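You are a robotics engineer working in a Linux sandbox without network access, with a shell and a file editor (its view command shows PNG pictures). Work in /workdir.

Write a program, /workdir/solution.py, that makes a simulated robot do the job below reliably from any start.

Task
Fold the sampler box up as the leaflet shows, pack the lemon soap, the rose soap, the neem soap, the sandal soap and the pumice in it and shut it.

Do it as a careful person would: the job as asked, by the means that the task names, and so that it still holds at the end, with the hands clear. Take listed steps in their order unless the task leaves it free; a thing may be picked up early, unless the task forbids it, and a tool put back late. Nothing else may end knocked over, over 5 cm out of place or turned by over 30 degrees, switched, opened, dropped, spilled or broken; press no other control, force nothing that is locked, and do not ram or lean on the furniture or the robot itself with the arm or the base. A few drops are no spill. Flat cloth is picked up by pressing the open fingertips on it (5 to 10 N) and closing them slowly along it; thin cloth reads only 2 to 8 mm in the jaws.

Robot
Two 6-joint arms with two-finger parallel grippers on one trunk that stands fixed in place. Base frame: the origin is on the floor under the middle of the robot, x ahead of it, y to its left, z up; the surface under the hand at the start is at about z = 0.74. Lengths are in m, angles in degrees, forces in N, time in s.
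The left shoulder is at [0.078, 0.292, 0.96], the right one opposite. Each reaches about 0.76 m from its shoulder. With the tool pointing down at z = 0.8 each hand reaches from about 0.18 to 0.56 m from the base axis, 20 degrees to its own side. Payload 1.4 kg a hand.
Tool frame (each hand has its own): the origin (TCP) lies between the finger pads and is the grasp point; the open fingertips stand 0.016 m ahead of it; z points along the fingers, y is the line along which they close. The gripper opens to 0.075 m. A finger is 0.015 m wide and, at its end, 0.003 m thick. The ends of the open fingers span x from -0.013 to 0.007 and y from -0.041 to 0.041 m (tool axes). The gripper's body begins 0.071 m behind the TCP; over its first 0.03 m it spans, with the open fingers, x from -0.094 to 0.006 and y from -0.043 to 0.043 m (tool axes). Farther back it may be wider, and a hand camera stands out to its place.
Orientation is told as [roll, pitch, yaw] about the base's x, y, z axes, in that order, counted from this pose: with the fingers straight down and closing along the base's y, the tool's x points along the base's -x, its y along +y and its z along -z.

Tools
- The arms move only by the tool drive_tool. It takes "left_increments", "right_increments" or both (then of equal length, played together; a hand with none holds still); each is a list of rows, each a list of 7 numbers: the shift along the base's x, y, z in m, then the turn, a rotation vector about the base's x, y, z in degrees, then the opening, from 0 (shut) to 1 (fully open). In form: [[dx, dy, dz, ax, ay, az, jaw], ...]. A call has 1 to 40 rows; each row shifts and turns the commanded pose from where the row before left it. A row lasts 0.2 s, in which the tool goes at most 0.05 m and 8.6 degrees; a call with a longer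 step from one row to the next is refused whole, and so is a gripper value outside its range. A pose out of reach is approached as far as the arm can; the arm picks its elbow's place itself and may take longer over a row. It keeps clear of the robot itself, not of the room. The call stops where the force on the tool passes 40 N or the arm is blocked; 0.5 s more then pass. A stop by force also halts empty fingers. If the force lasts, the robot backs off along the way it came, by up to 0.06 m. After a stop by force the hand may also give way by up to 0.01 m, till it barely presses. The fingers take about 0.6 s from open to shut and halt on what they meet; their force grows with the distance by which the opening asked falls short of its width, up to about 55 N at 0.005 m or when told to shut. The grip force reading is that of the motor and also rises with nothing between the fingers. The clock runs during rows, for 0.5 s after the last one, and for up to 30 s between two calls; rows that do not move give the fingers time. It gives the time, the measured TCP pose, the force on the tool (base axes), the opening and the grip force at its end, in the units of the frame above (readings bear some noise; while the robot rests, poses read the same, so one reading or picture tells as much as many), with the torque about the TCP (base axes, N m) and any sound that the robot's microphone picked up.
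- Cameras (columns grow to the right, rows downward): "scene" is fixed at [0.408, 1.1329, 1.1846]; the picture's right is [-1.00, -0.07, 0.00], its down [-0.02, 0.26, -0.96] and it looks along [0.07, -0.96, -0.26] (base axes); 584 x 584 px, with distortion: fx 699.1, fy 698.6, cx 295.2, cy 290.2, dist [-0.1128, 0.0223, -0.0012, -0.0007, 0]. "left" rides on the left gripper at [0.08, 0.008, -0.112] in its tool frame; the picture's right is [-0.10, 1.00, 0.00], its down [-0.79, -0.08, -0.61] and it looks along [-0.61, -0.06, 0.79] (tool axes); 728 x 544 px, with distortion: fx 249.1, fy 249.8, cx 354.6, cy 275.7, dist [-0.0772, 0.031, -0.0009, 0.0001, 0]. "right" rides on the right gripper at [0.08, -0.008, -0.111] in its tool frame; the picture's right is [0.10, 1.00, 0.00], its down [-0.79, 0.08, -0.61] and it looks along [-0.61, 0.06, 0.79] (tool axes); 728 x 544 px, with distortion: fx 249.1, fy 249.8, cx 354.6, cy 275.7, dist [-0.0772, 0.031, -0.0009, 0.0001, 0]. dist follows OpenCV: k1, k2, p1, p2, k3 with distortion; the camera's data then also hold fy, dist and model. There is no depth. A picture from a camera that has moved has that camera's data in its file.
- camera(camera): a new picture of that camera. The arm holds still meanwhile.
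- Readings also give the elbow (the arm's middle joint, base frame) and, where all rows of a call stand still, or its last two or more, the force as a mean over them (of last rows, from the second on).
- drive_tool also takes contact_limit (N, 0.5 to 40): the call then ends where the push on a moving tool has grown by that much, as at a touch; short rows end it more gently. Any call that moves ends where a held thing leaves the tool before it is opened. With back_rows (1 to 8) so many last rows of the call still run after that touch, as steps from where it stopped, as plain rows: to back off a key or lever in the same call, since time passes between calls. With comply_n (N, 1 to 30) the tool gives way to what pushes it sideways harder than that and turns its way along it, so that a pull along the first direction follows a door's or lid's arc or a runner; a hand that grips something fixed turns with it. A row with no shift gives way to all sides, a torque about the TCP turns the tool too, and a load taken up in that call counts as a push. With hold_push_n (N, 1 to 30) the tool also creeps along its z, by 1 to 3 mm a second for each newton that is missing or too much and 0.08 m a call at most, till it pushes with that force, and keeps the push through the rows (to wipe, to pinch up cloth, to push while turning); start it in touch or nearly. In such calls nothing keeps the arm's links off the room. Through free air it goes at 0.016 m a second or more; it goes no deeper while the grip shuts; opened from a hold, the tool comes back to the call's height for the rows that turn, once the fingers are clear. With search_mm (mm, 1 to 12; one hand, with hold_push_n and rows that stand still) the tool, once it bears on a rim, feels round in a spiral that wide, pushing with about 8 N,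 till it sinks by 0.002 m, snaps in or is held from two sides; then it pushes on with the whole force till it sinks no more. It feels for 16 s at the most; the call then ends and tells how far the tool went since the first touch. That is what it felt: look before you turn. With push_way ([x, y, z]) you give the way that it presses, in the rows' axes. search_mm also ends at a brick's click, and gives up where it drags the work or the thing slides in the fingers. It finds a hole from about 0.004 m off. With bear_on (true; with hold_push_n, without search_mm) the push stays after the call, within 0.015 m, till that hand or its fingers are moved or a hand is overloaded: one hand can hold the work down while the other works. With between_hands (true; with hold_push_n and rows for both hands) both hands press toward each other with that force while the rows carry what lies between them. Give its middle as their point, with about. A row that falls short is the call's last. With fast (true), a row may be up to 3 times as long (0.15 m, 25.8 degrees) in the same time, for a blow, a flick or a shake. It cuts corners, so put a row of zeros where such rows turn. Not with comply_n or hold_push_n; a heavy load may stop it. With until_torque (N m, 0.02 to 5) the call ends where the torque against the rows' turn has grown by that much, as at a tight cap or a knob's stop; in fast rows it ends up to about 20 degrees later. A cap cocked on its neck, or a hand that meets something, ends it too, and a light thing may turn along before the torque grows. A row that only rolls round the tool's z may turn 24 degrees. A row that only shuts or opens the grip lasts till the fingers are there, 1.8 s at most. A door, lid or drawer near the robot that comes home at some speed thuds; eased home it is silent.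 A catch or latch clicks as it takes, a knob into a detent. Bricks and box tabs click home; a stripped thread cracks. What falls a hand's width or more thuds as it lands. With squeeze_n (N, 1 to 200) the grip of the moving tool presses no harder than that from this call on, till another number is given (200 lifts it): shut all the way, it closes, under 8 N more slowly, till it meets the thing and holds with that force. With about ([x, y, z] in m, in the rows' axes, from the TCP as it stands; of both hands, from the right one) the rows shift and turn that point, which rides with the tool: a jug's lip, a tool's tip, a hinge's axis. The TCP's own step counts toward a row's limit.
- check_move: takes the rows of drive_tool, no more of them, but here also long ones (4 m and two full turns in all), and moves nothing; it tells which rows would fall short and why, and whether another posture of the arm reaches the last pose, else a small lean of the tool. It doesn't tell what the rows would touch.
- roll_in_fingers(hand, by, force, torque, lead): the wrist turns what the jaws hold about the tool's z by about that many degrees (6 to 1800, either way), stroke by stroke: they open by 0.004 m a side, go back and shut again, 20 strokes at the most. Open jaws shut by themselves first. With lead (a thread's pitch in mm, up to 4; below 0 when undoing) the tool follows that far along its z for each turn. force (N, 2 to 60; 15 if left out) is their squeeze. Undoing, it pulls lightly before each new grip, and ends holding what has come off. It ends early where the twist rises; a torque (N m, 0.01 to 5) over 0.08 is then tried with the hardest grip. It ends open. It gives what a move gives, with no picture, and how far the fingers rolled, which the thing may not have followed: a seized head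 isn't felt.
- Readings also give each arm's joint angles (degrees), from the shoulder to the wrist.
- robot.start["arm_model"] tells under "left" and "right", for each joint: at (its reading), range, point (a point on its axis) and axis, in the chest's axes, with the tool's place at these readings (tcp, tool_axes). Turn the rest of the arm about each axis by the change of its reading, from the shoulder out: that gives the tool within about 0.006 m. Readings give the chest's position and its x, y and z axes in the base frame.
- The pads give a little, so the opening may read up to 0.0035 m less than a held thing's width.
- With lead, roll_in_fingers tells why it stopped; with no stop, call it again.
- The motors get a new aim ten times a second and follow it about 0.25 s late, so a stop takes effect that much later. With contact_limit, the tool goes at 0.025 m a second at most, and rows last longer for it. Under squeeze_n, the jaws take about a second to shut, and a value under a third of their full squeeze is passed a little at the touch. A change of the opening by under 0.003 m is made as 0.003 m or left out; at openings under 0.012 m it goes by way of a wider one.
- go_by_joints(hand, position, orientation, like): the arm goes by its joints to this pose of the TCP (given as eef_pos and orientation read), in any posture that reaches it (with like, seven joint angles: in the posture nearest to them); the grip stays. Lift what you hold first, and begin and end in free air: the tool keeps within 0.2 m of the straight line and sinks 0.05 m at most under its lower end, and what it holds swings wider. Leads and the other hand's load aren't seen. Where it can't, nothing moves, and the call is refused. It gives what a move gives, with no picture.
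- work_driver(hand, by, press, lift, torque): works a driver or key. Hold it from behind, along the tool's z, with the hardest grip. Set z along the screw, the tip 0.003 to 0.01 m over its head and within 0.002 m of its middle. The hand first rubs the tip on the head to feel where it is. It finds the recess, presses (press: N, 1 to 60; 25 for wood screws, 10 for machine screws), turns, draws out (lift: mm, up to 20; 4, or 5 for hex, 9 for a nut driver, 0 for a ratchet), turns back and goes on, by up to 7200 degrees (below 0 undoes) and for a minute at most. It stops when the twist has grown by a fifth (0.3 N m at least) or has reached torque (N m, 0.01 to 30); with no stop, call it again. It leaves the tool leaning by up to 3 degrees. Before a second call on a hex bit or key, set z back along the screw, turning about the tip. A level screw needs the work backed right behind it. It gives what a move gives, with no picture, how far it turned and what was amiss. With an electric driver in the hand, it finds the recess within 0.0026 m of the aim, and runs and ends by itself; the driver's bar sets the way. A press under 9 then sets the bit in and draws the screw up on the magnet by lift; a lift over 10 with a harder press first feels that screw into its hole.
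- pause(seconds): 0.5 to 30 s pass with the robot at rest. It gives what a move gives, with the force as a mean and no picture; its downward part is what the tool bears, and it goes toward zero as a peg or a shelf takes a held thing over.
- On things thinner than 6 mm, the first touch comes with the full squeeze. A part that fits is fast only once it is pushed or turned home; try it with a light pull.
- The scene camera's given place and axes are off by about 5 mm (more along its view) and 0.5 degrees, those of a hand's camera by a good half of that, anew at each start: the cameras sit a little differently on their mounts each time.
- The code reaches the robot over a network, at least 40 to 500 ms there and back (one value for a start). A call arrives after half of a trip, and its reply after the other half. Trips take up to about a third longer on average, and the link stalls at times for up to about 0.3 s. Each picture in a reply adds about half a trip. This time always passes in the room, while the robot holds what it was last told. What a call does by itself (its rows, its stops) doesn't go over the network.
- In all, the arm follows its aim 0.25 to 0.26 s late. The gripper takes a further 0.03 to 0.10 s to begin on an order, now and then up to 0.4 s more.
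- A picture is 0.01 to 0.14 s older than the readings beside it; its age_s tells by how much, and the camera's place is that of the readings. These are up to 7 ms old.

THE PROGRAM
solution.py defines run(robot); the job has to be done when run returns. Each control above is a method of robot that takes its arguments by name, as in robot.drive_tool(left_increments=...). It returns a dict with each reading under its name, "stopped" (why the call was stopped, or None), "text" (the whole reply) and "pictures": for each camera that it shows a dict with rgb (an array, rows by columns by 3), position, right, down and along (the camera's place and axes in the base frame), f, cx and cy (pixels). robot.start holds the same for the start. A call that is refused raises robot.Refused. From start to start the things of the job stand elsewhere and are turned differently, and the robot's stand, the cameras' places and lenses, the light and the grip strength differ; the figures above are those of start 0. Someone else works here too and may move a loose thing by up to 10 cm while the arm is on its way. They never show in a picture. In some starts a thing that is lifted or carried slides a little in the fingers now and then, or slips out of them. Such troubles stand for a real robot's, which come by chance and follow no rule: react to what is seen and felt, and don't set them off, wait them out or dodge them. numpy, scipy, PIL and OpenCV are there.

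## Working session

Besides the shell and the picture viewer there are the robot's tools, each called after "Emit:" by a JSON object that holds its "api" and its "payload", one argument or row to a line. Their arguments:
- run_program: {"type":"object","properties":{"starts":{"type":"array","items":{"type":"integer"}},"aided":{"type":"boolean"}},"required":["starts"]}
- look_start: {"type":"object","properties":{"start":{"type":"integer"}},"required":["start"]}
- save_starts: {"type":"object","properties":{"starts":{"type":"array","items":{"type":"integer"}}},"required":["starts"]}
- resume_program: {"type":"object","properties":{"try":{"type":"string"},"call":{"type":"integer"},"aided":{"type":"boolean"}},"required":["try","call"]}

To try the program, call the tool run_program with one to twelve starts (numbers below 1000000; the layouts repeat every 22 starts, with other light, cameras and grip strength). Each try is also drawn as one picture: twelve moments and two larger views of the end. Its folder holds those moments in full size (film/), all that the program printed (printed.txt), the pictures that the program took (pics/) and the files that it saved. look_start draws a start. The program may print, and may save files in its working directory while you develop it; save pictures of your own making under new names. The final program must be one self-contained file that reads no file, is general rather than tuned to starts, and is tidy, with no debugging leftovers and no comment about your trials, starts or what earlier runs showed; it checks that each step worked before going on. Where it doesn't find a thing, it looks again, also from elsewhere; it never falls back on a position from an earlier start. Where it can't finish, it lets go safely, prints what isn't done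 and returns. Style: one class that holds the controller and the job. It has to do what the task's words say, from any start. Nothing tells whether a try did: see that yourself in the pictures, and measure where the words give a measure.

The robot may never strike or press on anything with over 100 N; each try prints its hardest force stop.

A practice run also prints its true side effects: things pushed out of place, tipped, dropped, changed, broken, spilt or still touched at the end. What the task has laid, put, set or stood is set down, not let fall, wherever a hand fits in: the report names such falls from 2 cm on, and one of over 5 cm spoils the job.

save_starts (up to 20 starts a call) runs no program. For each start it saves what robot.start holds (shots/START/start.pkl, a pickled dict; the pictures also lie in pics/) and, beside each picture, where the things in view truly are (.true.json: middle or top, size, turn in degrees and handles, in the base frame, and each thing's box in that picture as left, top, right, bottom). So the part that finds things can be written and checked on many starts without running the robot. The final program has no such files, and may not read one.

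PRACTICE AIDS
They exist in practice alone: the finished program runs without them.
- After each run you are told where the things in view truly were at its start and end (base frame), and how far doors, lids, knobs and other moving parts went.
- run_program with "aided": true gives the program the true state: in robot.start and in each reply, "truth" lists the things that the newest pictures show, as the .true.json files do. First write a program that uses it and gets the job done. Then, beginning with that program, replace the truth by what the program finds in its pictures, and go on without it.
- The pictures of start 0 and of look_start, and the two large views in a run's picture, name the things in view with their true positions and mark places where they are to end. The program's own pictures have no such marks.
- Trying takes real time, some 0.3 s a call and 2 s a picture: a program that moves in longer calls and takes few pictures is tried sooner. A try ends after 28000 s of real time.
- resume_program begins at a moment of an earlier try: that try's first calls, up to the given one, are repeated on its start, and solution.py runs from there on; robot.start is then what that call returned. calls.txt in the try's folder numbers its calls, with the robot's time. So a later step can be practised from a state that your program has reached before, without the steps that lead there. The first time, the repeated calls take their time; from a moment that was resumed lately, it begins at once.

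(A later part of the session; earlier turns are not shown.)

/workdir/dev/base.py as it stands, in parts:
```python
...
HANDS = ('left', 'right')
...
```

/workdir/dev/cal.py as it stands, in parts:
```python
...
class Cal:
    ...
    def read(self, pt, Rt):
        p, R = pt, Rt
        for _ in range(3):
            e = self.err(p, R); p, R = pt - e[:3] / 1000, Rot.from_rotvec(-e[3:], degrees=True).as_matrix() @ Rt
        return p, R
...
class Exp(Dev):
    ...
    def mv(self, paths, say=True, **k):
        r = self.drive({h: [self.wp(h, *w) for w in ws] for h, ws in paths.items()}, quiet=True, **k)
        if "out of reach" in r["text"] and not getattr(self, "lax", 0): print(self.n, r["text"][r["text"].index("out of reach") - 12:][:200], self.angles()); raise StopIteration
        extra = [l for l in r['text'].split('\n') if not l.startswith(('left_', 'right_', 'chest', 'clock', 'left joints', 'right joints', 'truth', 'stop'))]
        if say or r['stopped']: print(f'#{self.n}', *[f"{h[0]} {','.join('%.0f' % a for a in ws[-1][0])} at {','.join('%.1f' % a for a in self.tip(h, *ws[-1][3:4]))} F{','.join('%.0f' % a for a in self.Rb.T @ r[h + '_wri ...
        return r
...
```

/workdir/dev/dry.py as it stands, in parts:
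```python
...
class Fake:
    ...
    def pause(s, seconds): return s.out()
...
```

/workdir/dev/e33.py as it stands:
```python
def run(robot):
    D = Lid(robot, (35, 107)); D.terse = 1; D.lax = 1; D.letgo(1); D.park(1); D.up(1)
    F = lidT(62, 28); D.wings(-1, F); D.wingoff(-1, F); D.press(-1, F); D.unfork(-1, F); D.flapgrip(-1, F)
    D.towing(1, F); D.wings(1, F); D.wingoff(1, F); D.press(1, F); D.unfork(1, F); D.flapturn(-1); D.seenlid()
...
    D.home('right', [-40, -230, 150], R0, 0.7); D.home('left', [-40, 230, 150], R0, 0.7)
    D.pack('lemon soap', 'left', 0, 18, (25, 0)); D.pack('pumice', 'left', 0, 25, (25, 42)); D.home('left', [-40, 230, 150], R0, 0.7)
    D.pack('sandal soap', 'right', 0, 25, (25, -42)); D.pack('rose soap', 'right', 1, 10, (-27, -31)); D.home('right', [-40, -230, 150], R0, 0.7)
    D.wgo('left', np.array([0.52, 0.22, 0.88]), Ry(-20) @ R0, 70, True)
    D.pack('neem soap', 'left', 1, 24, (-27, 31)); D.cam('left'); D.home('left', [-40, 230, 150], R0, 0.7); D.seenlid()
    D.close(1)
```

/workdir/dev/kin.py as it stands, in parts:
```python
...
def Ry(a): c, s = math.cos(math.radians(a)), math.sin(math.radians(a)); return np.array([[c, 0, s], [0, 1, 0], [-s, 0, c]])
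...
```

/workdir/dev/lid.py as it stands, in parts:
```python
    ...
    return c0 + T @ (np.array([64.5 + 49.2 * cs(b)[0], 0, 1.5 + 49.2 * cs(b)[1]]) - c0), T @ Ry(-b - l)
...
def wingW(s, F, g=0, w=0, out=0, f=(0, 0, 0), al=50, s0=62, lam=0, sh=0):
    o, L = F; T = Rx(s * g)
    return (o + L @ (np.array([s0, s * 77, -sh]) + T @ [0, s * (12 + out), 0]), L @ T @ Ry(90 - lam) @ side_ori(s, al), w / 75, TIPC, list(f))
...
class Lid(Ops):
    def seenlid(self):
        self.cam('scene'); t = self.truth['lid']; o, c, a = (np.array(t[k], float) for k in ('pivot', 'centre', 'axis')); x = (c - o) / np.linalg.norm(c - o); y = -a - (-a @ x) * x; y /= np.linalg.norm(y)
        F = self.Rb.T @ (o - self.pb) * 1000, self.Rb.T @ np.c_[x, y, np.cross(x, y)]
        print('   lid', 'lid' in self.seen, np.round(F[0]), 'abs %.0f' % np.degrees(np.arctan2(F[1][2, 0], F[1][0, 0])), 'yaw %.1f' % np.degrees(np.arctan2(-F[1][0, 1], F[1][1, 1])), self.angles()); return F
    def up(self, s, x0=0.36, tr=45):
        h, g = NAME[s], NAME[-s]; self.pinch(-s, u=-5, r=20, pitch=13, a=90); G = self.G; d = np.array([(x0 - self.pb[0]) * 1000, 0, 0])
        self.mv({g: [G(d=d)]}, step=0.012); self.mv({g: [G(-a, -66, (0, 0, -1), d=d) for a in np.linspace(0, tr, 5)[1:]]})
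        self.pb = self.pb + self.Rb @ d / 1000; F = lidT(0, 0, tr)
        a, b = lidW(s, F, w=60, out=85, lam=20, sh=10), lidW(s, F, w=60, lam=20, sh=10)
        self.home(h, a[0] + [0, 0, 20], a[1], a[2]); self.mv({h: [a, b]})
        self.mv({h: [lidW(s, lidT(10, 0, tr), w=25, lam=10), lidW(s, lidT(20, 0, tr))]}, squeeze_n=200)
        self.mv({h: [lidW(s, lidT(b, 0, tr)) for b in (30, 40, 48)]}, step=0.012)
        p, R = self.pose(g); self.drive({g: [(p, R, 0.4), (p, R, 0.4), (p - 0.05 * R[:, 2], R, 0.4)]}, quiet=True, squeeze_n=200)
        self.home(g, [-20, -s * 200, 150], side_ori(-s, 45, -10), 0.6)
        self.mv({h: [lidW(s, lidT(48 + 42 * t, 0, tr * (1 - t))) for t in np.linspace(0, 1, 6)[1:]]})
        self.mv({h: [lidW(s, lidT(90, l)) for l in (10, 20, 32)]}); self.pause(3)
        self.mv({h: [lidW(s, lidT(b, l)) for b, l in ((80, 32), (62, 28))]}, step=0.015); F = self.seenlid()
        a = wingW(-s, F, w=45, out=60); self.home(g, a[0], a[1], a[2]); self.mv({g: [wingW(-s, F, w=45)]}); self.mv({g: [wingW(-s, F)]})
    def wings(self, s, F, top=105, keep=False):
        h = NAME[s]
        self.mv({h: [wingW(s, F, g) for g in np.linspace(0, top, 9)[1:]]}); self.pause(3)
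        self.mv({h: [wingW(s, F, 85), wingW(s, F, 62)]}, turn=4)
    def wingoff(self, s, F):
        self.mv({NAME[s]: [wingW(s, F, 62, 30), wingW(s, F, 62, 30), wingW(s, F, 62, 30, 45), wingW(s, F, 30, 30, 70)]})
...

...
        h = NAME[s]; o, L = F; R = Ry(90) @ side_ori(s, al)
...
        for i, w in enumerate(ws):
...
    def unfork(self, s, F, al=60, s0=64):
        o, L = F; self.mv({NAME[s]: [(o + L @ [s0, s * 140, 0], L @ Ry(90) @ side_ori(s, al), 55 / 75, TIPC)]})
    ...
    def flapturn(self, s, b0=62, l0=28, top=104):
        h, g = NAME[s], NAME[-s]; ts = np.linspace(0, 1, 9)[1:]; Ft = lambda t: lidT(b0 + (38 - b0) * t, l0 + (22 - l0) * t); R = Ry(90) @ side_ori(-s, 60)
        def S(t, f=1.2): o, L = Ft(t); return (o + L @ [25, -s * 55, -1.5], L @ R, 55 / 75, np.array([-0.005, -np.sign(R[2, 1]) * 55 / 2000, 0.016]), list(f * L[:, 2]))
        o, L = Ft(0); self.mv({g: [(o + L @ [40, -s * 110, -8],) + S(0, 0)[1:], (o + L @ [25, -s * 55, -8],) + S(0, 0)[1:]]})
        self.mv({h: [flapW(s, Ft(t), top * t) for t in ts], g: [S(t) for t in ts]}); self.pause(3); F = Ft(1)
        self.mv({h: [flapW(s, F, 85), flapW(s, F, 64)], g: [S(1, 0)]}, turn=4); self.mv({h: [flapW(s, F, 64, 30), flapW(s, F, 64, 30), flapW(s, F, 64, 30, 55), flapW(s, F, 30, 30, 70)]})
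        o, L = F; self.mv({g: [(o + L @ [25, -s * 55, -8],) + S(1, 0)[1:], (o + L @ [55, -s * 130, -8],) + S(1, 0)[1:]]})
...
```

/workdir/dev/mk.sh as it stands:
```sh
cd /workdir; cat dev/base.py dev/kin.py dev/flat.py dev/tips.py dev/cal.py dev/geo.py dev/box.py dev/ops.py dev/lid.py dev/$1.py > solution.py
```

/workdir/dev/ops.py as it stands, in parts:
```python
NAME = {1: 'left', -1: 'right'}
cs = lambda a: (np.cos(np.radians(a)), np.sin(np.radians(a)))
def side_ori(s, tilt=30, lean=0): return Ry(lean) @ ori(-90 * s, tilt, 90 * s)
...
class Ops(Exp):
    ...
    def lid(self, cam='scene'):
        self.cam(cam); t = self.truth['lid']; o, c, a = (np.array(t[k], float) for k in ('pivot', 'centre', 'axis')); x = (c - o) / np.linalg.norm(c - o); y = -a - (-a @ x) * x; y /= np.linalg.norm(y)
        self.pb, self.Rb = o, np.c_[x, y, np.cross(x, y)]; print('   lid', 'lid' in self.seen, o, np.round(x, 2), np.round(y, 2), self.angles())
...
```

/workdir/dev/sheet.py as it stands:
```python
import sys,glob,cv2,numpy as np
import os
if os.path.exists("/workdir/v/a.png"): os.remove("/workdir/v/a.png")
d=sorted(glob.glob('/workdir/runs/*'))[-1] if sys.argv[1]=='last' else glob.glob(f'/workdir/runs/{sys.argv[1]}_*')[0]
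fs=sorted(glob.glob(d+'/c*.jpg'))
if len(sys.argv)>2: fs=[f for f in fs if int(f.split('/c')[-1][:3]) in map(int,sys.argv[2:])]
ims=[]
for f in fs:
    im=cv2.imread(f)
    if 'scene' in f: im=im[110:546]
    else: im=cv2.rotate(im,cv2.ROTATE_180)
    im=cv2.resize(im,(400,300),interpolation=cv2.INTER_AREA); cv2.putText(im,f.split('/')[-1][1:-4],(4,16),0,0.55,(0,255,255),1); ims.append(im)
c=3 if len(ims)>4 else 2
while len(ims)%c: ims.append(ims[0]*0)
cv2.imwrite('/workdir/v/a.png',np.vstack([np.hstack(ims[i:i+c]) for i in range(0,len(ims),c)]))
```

```bash
cd /workdir; tail -n +6 $(ls -d runs/* | tail -1)/log.txt; python3 dev/sheet.py last
```

```text
#117 l 73,89,195 at 75.4,89.7,192.0 F4,-2,-1   B[336, -80, 788] -89 t44 BW=12 LLW=-1 L=9
#118 l 20,89,205 at 21.2,90.1,202.6 F3,-1,-1   B[334, -79, 786] -88 t44 LLW=-2 L=12
#121 l 64,89,113 at 63.6,89.8,113.4 F0,-0,2   B[344, -81, 744] -91 t2 BW=73 L=15
#122 l 32,89,103 at 29.3,87.6,102.5 F-0,-1,0   B[346, -81, 742] -91 t1 BW=79 L=42
#123 pause 3 B[346, -81, 742] -91 t1 BW=79 L=42
#124 l 88,89,107 at 86.2,89.7,106.2 F-2,0,-0   B[354, -80, 742] -91 t1 BW=59 L=30
   lid True [84.  4. 45.] abs 90 yaw 0.4 B[355, -80, 742] -91 t1 BW=59 L=30
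#127 r 85,-85,107 at 83.9,-84.9,105.3 F1,-1,-0   B[355, -80, 742] -91 t1 BW=59 L=30
#128 r 85,-85,107 at 83.8,-84.3,105.7 F-2,-1,0   B[354, -80, 742] -91 t1 BW=59 LLW=1 L=30 RLW=-1
#129 r 76,-74,107 at 74.9,-73.2,106.6 F1,1,1   B[355, -79, 743] -91 t1 BW=59 LLW=1 L=30 RLW=103
#130 pause 3 B[355, -79, 742] -91 t1 BW=59 LLW=1 L=30 RLW=103
#131 r 77,-83,107 at 75.9,-81.1,106.6 F1,2,0   B[355, -80, 742] -91 t1 BW=59 LLW=1 L=30 RLW=60
#132 r 47,-148,107 at 46.7,-148.4,106.4 F-1,0,0   B[355, -80, 742] -91 t1 BW=59 LLW=1 L=30 RLW=58
#134 r 63,-55,109 at 66.2,-61.4,105.0 F2,-9,1   B[340, -52, 743] -100 t1 BW=51 LLW=10 L=38 RLW=58
#135 r 65,-36,109 at 69.3,-53.3,95.8 F-1,-10,1   B[333, -42, 746] -99 t3 BW=36 LLW=10 L=53 RLW=58
#136 pause 3 B[333, -42, 746] -99 t3 BW=36 LLW=10 L=53 RLW=58
   w 0.0238
#137 r 60,-83,109 at 59.6,-83.4,108.9 F-1,-0,2   B[340, -69, 743] -96 t2 BW=51 LLW=5 L=36 RLW=58
#138 r 63,-55,109 at 63.4,-61.0,104.9 F1,-7,-1   B[338, -49, 743] -101 t1 BW=49 LLW=11 L=40 RLW=58
#139 r 68,-36,109 at 69.5,-53.7,97.1 F-1,-11,1   B[333, -42, 745] -99 t3 BW=36 LLW=10 L=53 RLW=58
#140 pause 3 B[333, -42, 745] -99 t3 BW=36 LLW=10 L=53 RLW=58
   w 0.0216
#141 r 60,-83,109 at 59.6,-82.8,109.0 F-1,1,-0   B[341, -67, 743] -96 t1 BW=50 LLW=5 L=37 RLW=58
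#142 r 88,-140,109 at 86.6,-138.9,111.7 F0,-0,-0   B[342, -69, 743] -95 t1 BW=51 LLW=5 L=37 RLW=58
#145 r 88,-38,176 at 86.6,-37.1,178.7 F-0,-0,0   B[349, -77, 743] -90 t1 BW=51 L=37 RLW=58
#146 l 76,74,107 at 74.0,76.9,105.8 F-1,5,-1   B[352, -80, 742] -90 t1 BW=53 LLW=105 L=37 LF=-1 RLW=58
#147 pause 3 B[352, -80, 742] -90 t1 BW=53 LLW=105 L=37 LF=-1 RLW=58
#148 l 77,83,107 at 76.6,84.9,106.0 F1,-0,-0   B[351, -78, 742] -91 t1 BW=53 LLW=63 L=36 RLW=58
#149 l 47,148,107 at 47.4,148.0,108.4 F-3,1,0   B[350, -78, 742] -91 t1 BW=53 LLW=59 L=36 RLW=58
#151 l 63,55,109 at 56.8,55.7,107.9 F1,2,0   B[345, -86, 743] -91 t1 BW=48 LLW=126 L=39 LF=3 RLW=58
#152 l 69,36,109 at 68.8,39.4,106.8 F1,2,-1   B[346, -85, 743] -91 t1 BW=49 LLW=160 L=39 LF=2 RLW=58
#153 pause 3 B[346, -85, 743] -91 t1 BW=49 LLW=155 L=39 LF=2 RLW=58
   w 0.0202
#154 l 60,83,109 at 58.1,82.1,108.7 F-1,-0,-1   B[359, -76, 743] -92 t1 BW=52 LLW=68 L=37 LF=1 RLW=58
#155 l 88,140,109 at 88.6,140.0,109.1 F-0,-1,-1   B[356, -77, 743] -91 t1 BW=52 LLW=70 L=37 LF=1 RLW=58
#156 l 96,55,70 at 94.2,54.9,71.0 F-1,1,1   B[355, -77, 742] -91 t1 BW=52 LLW=70 L=36 LF=1 RLW=58
#157 r 151,-38,138 at 147.4,-34.9,137.2 F-1,-1,1 l 117,55,53 at 118.9,55.2,53.6 F-2,0,0   B[357, -79, 742] -89 t0 BW=34 LLW=70 L=25 LF=103 RLW=58
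#158 pause 3 B[357, -79, 742] -89 t0 BW=34 LLW=70 L=25 LF=103 RLW=58
#159 r 156,-38,145 at 155.5,-38.0,146.4 F-2,-1,-0 l 117,55,53 at 119.2,55.4,50.7 F2,0,0   B[358, -78, 742] -90 t0 BW=35 LLW=70 L=24 LF=65 RLW=58
   REACH right [162.8701 -81.0963 202.1815] [  7.  50.  41.  86.  53. -82.]
#160 r 163,-81,202 at 162.1,-80.5,205.2 F-1,-0,-0   B[358, -78, 741] -90 t0 BW=36 LLW=70 L=24 LF=58 RLW=58
#161 l 138,130,75 at 137.5,130.1,76.7 F-2,-1,-0   B[358, -78, 741] -90 t0 BW=36 LLW=70 L=24 LF=58 RLW=58
   lid True [102.   7.  30.] abs 59 yaw 1.0 B[358, -78, 741] -90 t0 BW=36 LLW=70 L=24 LF=58 RLW=58
#174 lemon soap 0.0337 [29.  0. 12.] 0.0 B[358, -78, 741] -90 t0 BW=36 L=24
#184 pumice 0.0337 [28. 42. 12.] -179.0 B[358, -78, 741] -90 t0 BW=36 LLW=70 L=24
#195 sandal soap 0.0337 [ 24. -40.  12.] 0.0 B[358, -78, 741] -90 t0 BW=36 L=24 RLW=58
#205 rose soap 0.0515 [-29. -28.  12.] 90.0 B[358, -78, 741] -90 t0 BW=36
#218 neem soap 0.0517 [-23.  31.  12.] 90.0 B[358, -78, 741] -90 t0 BW=36
   lid False [104.   0.  30.] abs 59 yaw -0.0 B[358, -78, 741] -90 t0 LLW=70 RLW=58
#223 l 166,0,163 at 165.1,-3.7,163.8 F2,-1,-0   B[358, -78, 741] -90 t0 BW=36 LLW=70 L=24 LF=58 RLW=58
#224 l 80,0,179 at 78.0,-1.7,177.6 F3,-1,2   B[358, -78, 741] -90 t0 BW=52 LLW=70 L=36 LF=63 RLW=58
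#225 l 9,0,164 at 9.6,-1.1,162.8 F1,-1,1   B[358, -78, 741] -90 t0 BW=67 LLW=70 L=46 LF=63 RLW=58
#226 l -32,0,131 at -30.9,-0.7,130.1 F1,-1,1   B[358, -78, 741] -90 t0 BW=35 LLW=70
#230 l -52,0,108 at -52.2,0.1,107.8 F2,-2,-1 r 73,0,38 at 70.1,-0.7,38.1 F1,-0,-0   B[358, -75, 741] -88 t0 BW=34 L=26 RLW=58
#231 l -54,0,93 at -50.7,2.0,92.7 F-0,0,2 r 71,0,38 at 63.0,-1.4,36.2 F2,0,0   B[358, -75, 741] -88 t0 BW=34 L=26 RLW=58
#232 l -52,0,81 at -44.7,0.7,83.6 F0,-0,-0 r 70,0,38 at 58.4,-2.7,36.0 F-1,-0,-1   B[358, -75, 741] -88 t0 BW=34 L=26 RLW=58
#233 l -55,0,66 at -47.1,-0.3,71.5 F-0,-0,1 r 70,0,38 at 58.5,-2.7,36.2 F0,0,0   B[358, -75, 741] -88 t0 BW=34 L=26 RLW=58
#234 l -56,0,54 at -48.8,0.1,58.7 F1,0,1 r 70,0,38 at 59.5,-2.5,36.7 F-1,-1,0   B[358, -75, 741] -88 t0 BW=34 L=26
#236 l -66,0,54 at -64.2,-1.8,55.2 F1,1,-1 r 70,0,38 at 65.7,-0.9,37.1 F2,0,-0   B[353, -75, 741] -88 t0 BW=34 L=26 RLW=58
#237 l -38,0,100 at -38.5,-0.4,100.4 F-1,1,-0   B[353, -75, 741] -88 t0 BW=34 L=26 RLW=58
#238 l -42,0,54 at -50.9,12.6,43.5 F-0,1,0   B[353, -75, 741] -88 t0 BW=34 L=26 RLW=58
[]
#239 l -42,0,110 at -41.6,-0.4,108.8 F0,1,-1 r 90,0,38 at 90.4,-0.7,40.4 F-2,-1,0   B[353, -75, 741] -88 t0 BW=34 LLW=70 L=26 RLW=58
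#240 l -42,200,130 at -41.8,198.5,130.2 F0,-2,-0 r 90,-200,130 at 89.6,-198.9,130.3 F-3,0,-1   B[353, -76, 741] -88 t0 LLW=70 L=25 LF=58 RLW=55
#241 pause 5 B[353, -76, 741] -88 t0 LLW=70 L=25 LF=58 RLW=55
   lid True [100.   6.  29.] abs 59 yaw 2.2 B[353, -76, 741] -88 t0 LBE=88 LLW=70 LS=90 L=25 LF=58 RBE=90 RLW=55 RS=91
```

```bash
cd /workdir
python3 - <<'EOF'
s=open('dev/lid.py').read()
# holder takes the lid itself
s=s.replace("def wingW(s, F, g=0, w=0, out=0, f=(0, 0, 0), al=50, s0=62, lam=0, sh=0):","def lidW(s, F, w=0, out=0, **k): return wingW(s, F, 0, w, out - 32, s0=52, al=55, **k)\ndef wingW(s, F, g=0, w=0, out=0, f=(0, 0, 0), al=50, s0=62, lam=0, sh=0):")
a=s.index("        a, b = wingW(s, F, w=60, out=70"); b=s.index("        a = wingW(-s, F, w=45, out=60)")
s=s[:a]+s[a:b].replace("wingW(","lidW(").replace("out=70","out=85")+s[b:]
a=s.index("    def press("); b=s.index("    def unfork(")
s=s[:a]+'''    def press(self, s, F, ws=(17,), al=60, s0=66, r=29):
        h = NAME[s]; o, L = F; R = Ry(90) @ side_ori(s, al)
        def W(v, n, w, f=(0, 0)): return (o + L @ [s0, s * v, n], L @ R, w / 75, np.array([-0.008, np.sign(R[2, 1]) * w / 2000, 0.016]), list(L @ [0, s * f[0], f[1]]))
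        def A(g, w, f=2.3, dn=0, dv=0):
            c, n = cs(g); return W(77 + r * c + 1.5 * n - dv, r * n - 1.5 * c + dn, w, (-f * n, f * c))
        self.mv({h: [W(125, 23, 52), W(101, 23, 52)]}, False)
        for i, w in enumerate(ws):
            self.mv({h: [A(60, 52, 0.5, 1), A(66, 52, 1.2, 5, 2), A(78, 52, 1.8, 5, 4), A(90, 50, 2.2, 1, 6)]}, step=0.005)
            self.mv({h: [A(105, 42, 2.3, 0, 6), A(120, 32, 2.3, 0, 5), A(135, 25, 1.5, 0, 3), W(77 + r * cs(152)[0] - 2, w - 1.5, w)]}, step=0.004); self.pause(6); print('   w', self.r[h + '_gripper_width'])
            self.mv({h: [A(135, 25, 1, 0, 2), A(120, 32, 1, 0, 2)]}, step=0.003); self.mv({h: [A(105, 40, 0.5, 0, 1), A(90, 46, 0), A(75, 52, 0), W(100, 27, 52)]}, step=0.002)
    def towing(self, s, F):
        self.mv({NAME[s]: [lidW(s, F, 20), lidW(s, F, 20), wingW(s, F, 0, 20)]}, False); self.mv({NAME[s]: [wingW(s, F)]})
'''+s[b:]
open('dev/lid.py','w').write(s)
s=open('dev/e33.py').read()
s=s.replace("D.press(-1, F, (24, 21))","D.press(-1, F)").replace("D.wings(1, F); D.wingoff(1, F); D.press(1, F, (20,))","D.towing(1, F); D.wings(1, F); D.wingoff(1, F); D.press(1, F)").replace("D.flapturn(-1); D.seenlid()\n","D.flapturn(-1); D.seenlid()\n    if min(D.truth.get(n + ' lid wing', {'now': 90})['now'] for n in HANDS) < 84 and D.r['clock'] > 300: return\n")
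open('dev/e33.py','w').write(s)
EOF
sh dev/mk.sh e33; python3 dev/dry.py 35 107 | grep -v beam
```

```text
REACH gap (np.float64(11.2), 'j5', 'body') {'left': array([ 0.416, -0.027,  0.864]), 'right': array([ 0.448, -0.133,  0.924])}
   REACH right [162.8701 -81.0963 202.1815] [  7.  50.  41.  86.  53. -82.]
```

Emit:
{"api": "resume_program", "payload": {
  "try": "035_start20",
  "call": 107,
  "aided": true
}}

```text
start 20: the program ran to its end; ended at 394 s after 55 calls; force stops 0; side effects: none; picture: runs/062_start20/film.png
truly, at the start (base frame, m): sampler box middle [0.349, -0.086, 0.741], turned -91.0 degrees; lemon soap middle [0.315, 0.197, 0.749], turned 10.0 degrees; sampler box inside top [0.35, -0.086, 0.743], turned -91.0 degrees; rose soap middle [0.394, -0.285, 0.749], turned 177.0 degrees; neem soap middle [0.589, 0.128, 0.749], turned 51.0 degrees; sandal soap middle [0.283, -0.295, 0.749], turned -59.0 degrees; pumice middle [0.36, 0.101, 0.749], turned -167.0 degrees; sampler box right side middle [0.347, -0.192, 0.741], turned to -0.0 degrees (shut 90.0, open 0.0); sampler box left front ear middle [0.26, 0.022, 0.741], turned to -0.0 degrees (shut 90.0, open 0.0); sampler box left side middle [0.35, 0.021, 0.741], turned to -0.0 degrees (shut 90.0, open 0.0); sampler box right front ear middle [0.257, -0.19, 0.741], turned to -0.0 degrees (shut 90.0, open 0.0); sampler box right back ear middle [0.436, -0.193, 0.741], turned to 0.0 degrees (shut 90.0, open 0.0); sampler box front wall middle [0.259, -0.084, 0.741], turned to -0.0 degrees (shut 90.0, open 0.0); sampler box back wall middle [0.438, -0.087, 0.741], turned to -0.0 degrees (shut 90.0, open 0.0); sampler box wall top middle [0.232, -0.084, 0.741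], turned to -0.0 degrees (shut 90.0, open 0.0); sampler box inner wall middle [0.204, -0.083, 0.741], turned to 0.0 degrees (shut 90.0, open 0.0)
truly, at the end (base frame, m): sampler box middle [0.356, -0.081, 0.741], turned -90.0 degrees; lemon soap middle [0.315, 0.197, 0.749], turned 10.0 degrees; sampler box inside top [0.357, -0.081, 0.743], turned -90.0 degrees; rose soap middle [0.394, -0.285, 0.749], turned 177.0 degrees; neem soap middle [0.589, 0.128, 0.749], turned 51.0 degrees; sandal soap middle [0.283, -0.295, 0.749], turned -59.0 degrees; pumice middle [0.36, 0.101, 0.749], turned -167.0 degrees; sampler box left lid wing middle [0.48, 0.004, 0.831], turned to 69.1 degrees (shut 90.0, open 0.0); sampler box lid flap middle [0.516, -0.079, 0.888], turned to 58.6 degrees (shut 90.0, open 0.0); sampler box left back ear middle [0.417, -0.026, 0.766], turned to 88.1 degrees (shut 90.0, open 0.0); sampler box right lid wing middle [0.48, -0.161, 0.832], turned to 76.3 degrees (shut 90.0, open 0.0); sampler box lid middle [0.493, -0.08, 0.82], turned to 22.6 degrees (shut 90.0, open 0.0); sampler box left side middle [0.355, 0.001, 0.766], turned to 90.5 degrees (shut 90.0, open 0.0); sampler box back wall middle [0.441, -0.08, 0.756], turned to 34.7 degrees (shut 90.0, open 0.0); sampler box left front ear middle [0.294, -0.029, 0.766], turned to 89.6 degrees (shut 90.0, open 0.0); sampler box right back ear middle [0.417, -0.134, 0.766], turned to 90.2 degrees (shut 90.0, open 0.0)
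truly, parts that move: sampler box right side turns from 90 (shut) to 0 (open) degrees: -0 at the start, -0 to 90.8 on the way, 90.7 at the end; sampler box left front ear turns from 90 (shut) to 0 (open) degrees: -0 at the start, -0 to 89.6 on the way, 89.6 at the end; sampler box left side turns from 90 (shut) to 0 (open) degrees: -0 at the start, -0 to 90.5 on the way, 90.5 at the end; sampler box right front ear turns from 90 (shut) to 0 (open) degrees: -0 at the start, -0 to -0 on the way, -0 at the end; sampler box right back ear turns from 90 (shut) to 0 (open) degrees: 0 at the start, 0 to 90.3 on the way, 90.2 at the end; sampler box front wall turns from 90 (shut) to 0 (open) degrees: -0 at the start, -0 to 89.5 on the way, 89.5 at the end; sampler box back wall turns from 90 (shut) to 0 (open) degrees: -0 at the start, -0.8 to 76 on the way, 34.7 at the end; sampler box wall top turns from 90 (shut) to 0 (open) degrees: -0 at the start, -0 to 80.5 on the way, 80.5 at the end
```

```bash
cd /workdir; tail -n +12 $(ls -d runs/* | tail -1)/log.txt; python3 dev/sheet.py last
```

```text
#127 r 85,-88,105 at 83.5,-87.5,103.3 F3,-1,-0   B[351, -84, 742] -91 t1 BW=54 L=36 LF=1
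#128 r 85,-88,105 at 83.7,-87.4,103.7 F1,-0,0   B[350, -83, 742] -91 t1 BW=54 L=36 LF=1 RLW=-1
#129 r 76,-74,107 at 74.5,-74.4,105.2 F-1,-2,0   B[350, -84, 743] -91 t1 BW=53 L=35 LF=1 RLW=104
#130 pause 3 B[350, -84, 743] -91 t1 BW=53 L=35 LF=1 RLW=104
#131 r 77,-83,107 at 75.0,-82.8,105.3 F-2,0,0   B[350, -84, 743] -91 t1 BW=53 L=36 LF=1 RLW=61
#132 r 47,-148,107 at 46.8,-148.8,106.3 F-2,1,0   B[350, -84, 743] -91 t1 BW=53 L=36 LF=1 RLW=58
#134 r 58,-72,111 at 56.4,-72.1,109.3 F-0,-3,-0   B[350, -80, 742] -91 t0 BW=54 L=36 LF=1 RLW=94
#135 r 72,-49,111 at 73.4,-57.9,105.2 F0,-2,1 stopped in row 7 (right hand): the held thing left the tool; the comma  B[350, -77, 743] -90 t1 BW=49 L=41 LF=1 RLW=130
#136 pause 6 B[350, -77, 743] -90 t1 BW=49 L=41 LF=1 RLW=130
   w 0.0169
#137 r 62,-62,111 at 61.1,-61.6,108.9 F0,-1,0   B[351, -77, 742] -90 t1 BW=50 L=40 LF=1 RLW=110
#138 r 61,-100,111 at 61.3,-99.1,111.9 F-1,1,0   B[350, -77, 742] -90 t1 BW=50 L=40 LF=1 RLW=76
#139 r 88,-140,109 at 87.9,-138.7,110.6 F-1,1,1   B[350, -77, 742] -90 t1 BW=50 L=40 LF=1 RLW=76
#142 r 88,-38,176 at 88.5,-37.9,176.0 F1,0,2   B[350, -78, 742] -90 t1 BW=50 L=39 LF=1 RLW=76
#144 l 88,89,107 at 87.1,93.5,103.3 F1,-1,-0   B[349, -78, 742] -90 t1 BW=50 L=39 LF=1 RLW=76
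#145 l 76,74,107 at 74.0,79.9,104.5 F-0,2,1   B[348, -79, 742] -90 t0 BW=50 LLW=103 L=39 LF=2 RLW=76
#146 pause 3 B[348, -79, 742] -90 t0 BW=50 LLW=103 L=38 LF=2 RLW=76
#147 l 77,83,107 at 78.2,88.0,104.2 F2,-1,0   B[348, -79, 742] -90 t0 BW=50 LLW=62 L=39 LF=1 RLW=76
#148 l 47,148,107 at 47.4,151.9,106.7 F-2,0,-1   B[348, -79, 742] -90 t0 BW=50 LLW=58 L=39 LF=2 RLW=76
#150 l 58,72,111 at 58.8,78.2,109.4 F-1,3,0   B[340, -83, 742] -91 t0 BW=49 LLW=91 L=36 LF=5 RLW=76
#151 l 72,49,111 at 71.4,63.0,102.7 F-2,6,0   B[339, -91, 743] -91 t1 BW=42 LLW=118 L=43 LF=5 RLW=76
#152 pause 6 B[339, -91, 743] -91 t1 BW=42 LLW=118 L=43 LF=5 RLW=76
   w 0.0172
#153 l 62,62,111 at 61.8,67.8,107.8 F-1,1,0   B[339, -90, 743] -91 t1 BW=43 LLW=103 L=42 LF=5 RLW=76
#154 l 61,100,111 at 62.1,103.5,109.2 F1,0,-0   B[339, -84, 742] -91 t0 BW=48 LLW=69 L=37 LF=5 RLW=76
#155 l 88,140,109 at 89.8,144.7,106.5 F-0,0,-2   B[339, -83, 742] -91 t0 BW=48 LLW=69 L=37 LF=5 RLW=76
#156 l 96,55,70 at 95.8,60.5,69.5 F0,0,1   B[339, -83, 742] -91 t0 BW=48 LLW=69 L=37 LF=5 RLW=76
#157 r 151,-38,138 at 148.9,-36.8,134.9 F-2,-1,2 l 117,55,53 at 119.7,59.0,52.5 F1,1,0   B[356, -81, 742] -89 t0 BW=33 LLW=69 L=25 LF=104 RLW=76
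#158 pause 3 B[356, -81, 741] -89 t0 BW=33 LLW=69 L=25 LF=104 RLW=76
#159 r 156,-38,145 at 157.4,-37.3,144.7 F-1,0,-1 l 117,55,53 at 119.6,59.3,51.3 F-0,-1,-0   B[356, -80, 742] -90 t0 BW=35 LLW=69 L=23 LF=66 RLW=76
   REACH right [162.8701 -81.0963 202.1815] [  7.  50.  41.  86.  53. -82.]
#160 r 163,-81,202 at 162.3,-82.1,205.3 F1,0,1   B[356, -81, 741] -90 t0 BW=35 LLW=69 L=23 LF=59 RLW=76
#161 l 138,130,75 at 137.9,134.2,75.7 F-2,-0,1   B[356, -81, 741] -90 t0 BW=35 LLW=69 L=23 LF=59 RLW=76
   lid True [101.   6.  29.] abs 58 yaw 1.4 B[356, -81, 741] -90 t0 BW=35 LLW=69 L=23 LF=59 RLW=76
```

```bash
cd /workdir; ls; wc -l dev/*.py
```

```text
dev
pics
runs
shots
solution.py
start0
v
   68 dev/base.py
   25 dev/box.py
   87 dev/cal.py
   19 dev/calfit.py
   40 dev/calmodel.py
   27 dev/dry.py
   20 dev/e1.py
    8 dev/e10.py
   15 dev/e11.py
    7 dev/e12.py
   20 dev/e13.py
    8 dev/e14.py
   11 dev/e15.py
    9 dev/e16.py
    3 dev/e17.py
    9 dev/e18.py
    8 dev/e19.py
   11 dev/e2.py
    5 dev/e20.py
    8 dev/e21.py
   13 dev/e22.py
    4 dev/e23.py
    3 dev/e24.py
    4 dev/e25.py
   18 dev/e26.py
    7 dev/e27.py
   13 dev/e28.py
    4 dev/e29.py
   26 dev/e3.py
   17 dev/e30.py
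    3 dev/e31.py
    8 dev/e32.py
   11 dev/e33.py
   14 dev/e4.py
   20 dev/e5.py
   22 dev/e6.py
   20 dev/e7.py
    9 dev/e8.py
   23 dev/e9.py
    7 dev/env.py
   42 dev/flat.py
    8 dev/gaps.py
   36 dev/geo.py
   36 dev/kin.py
  119 dev/lid.py
  206 dev/ops.py
   17 dev/plan.py
   15 dev/sheet.py
   19 dev/stiff.py
   16 dev/tips.py
 1168 total
```

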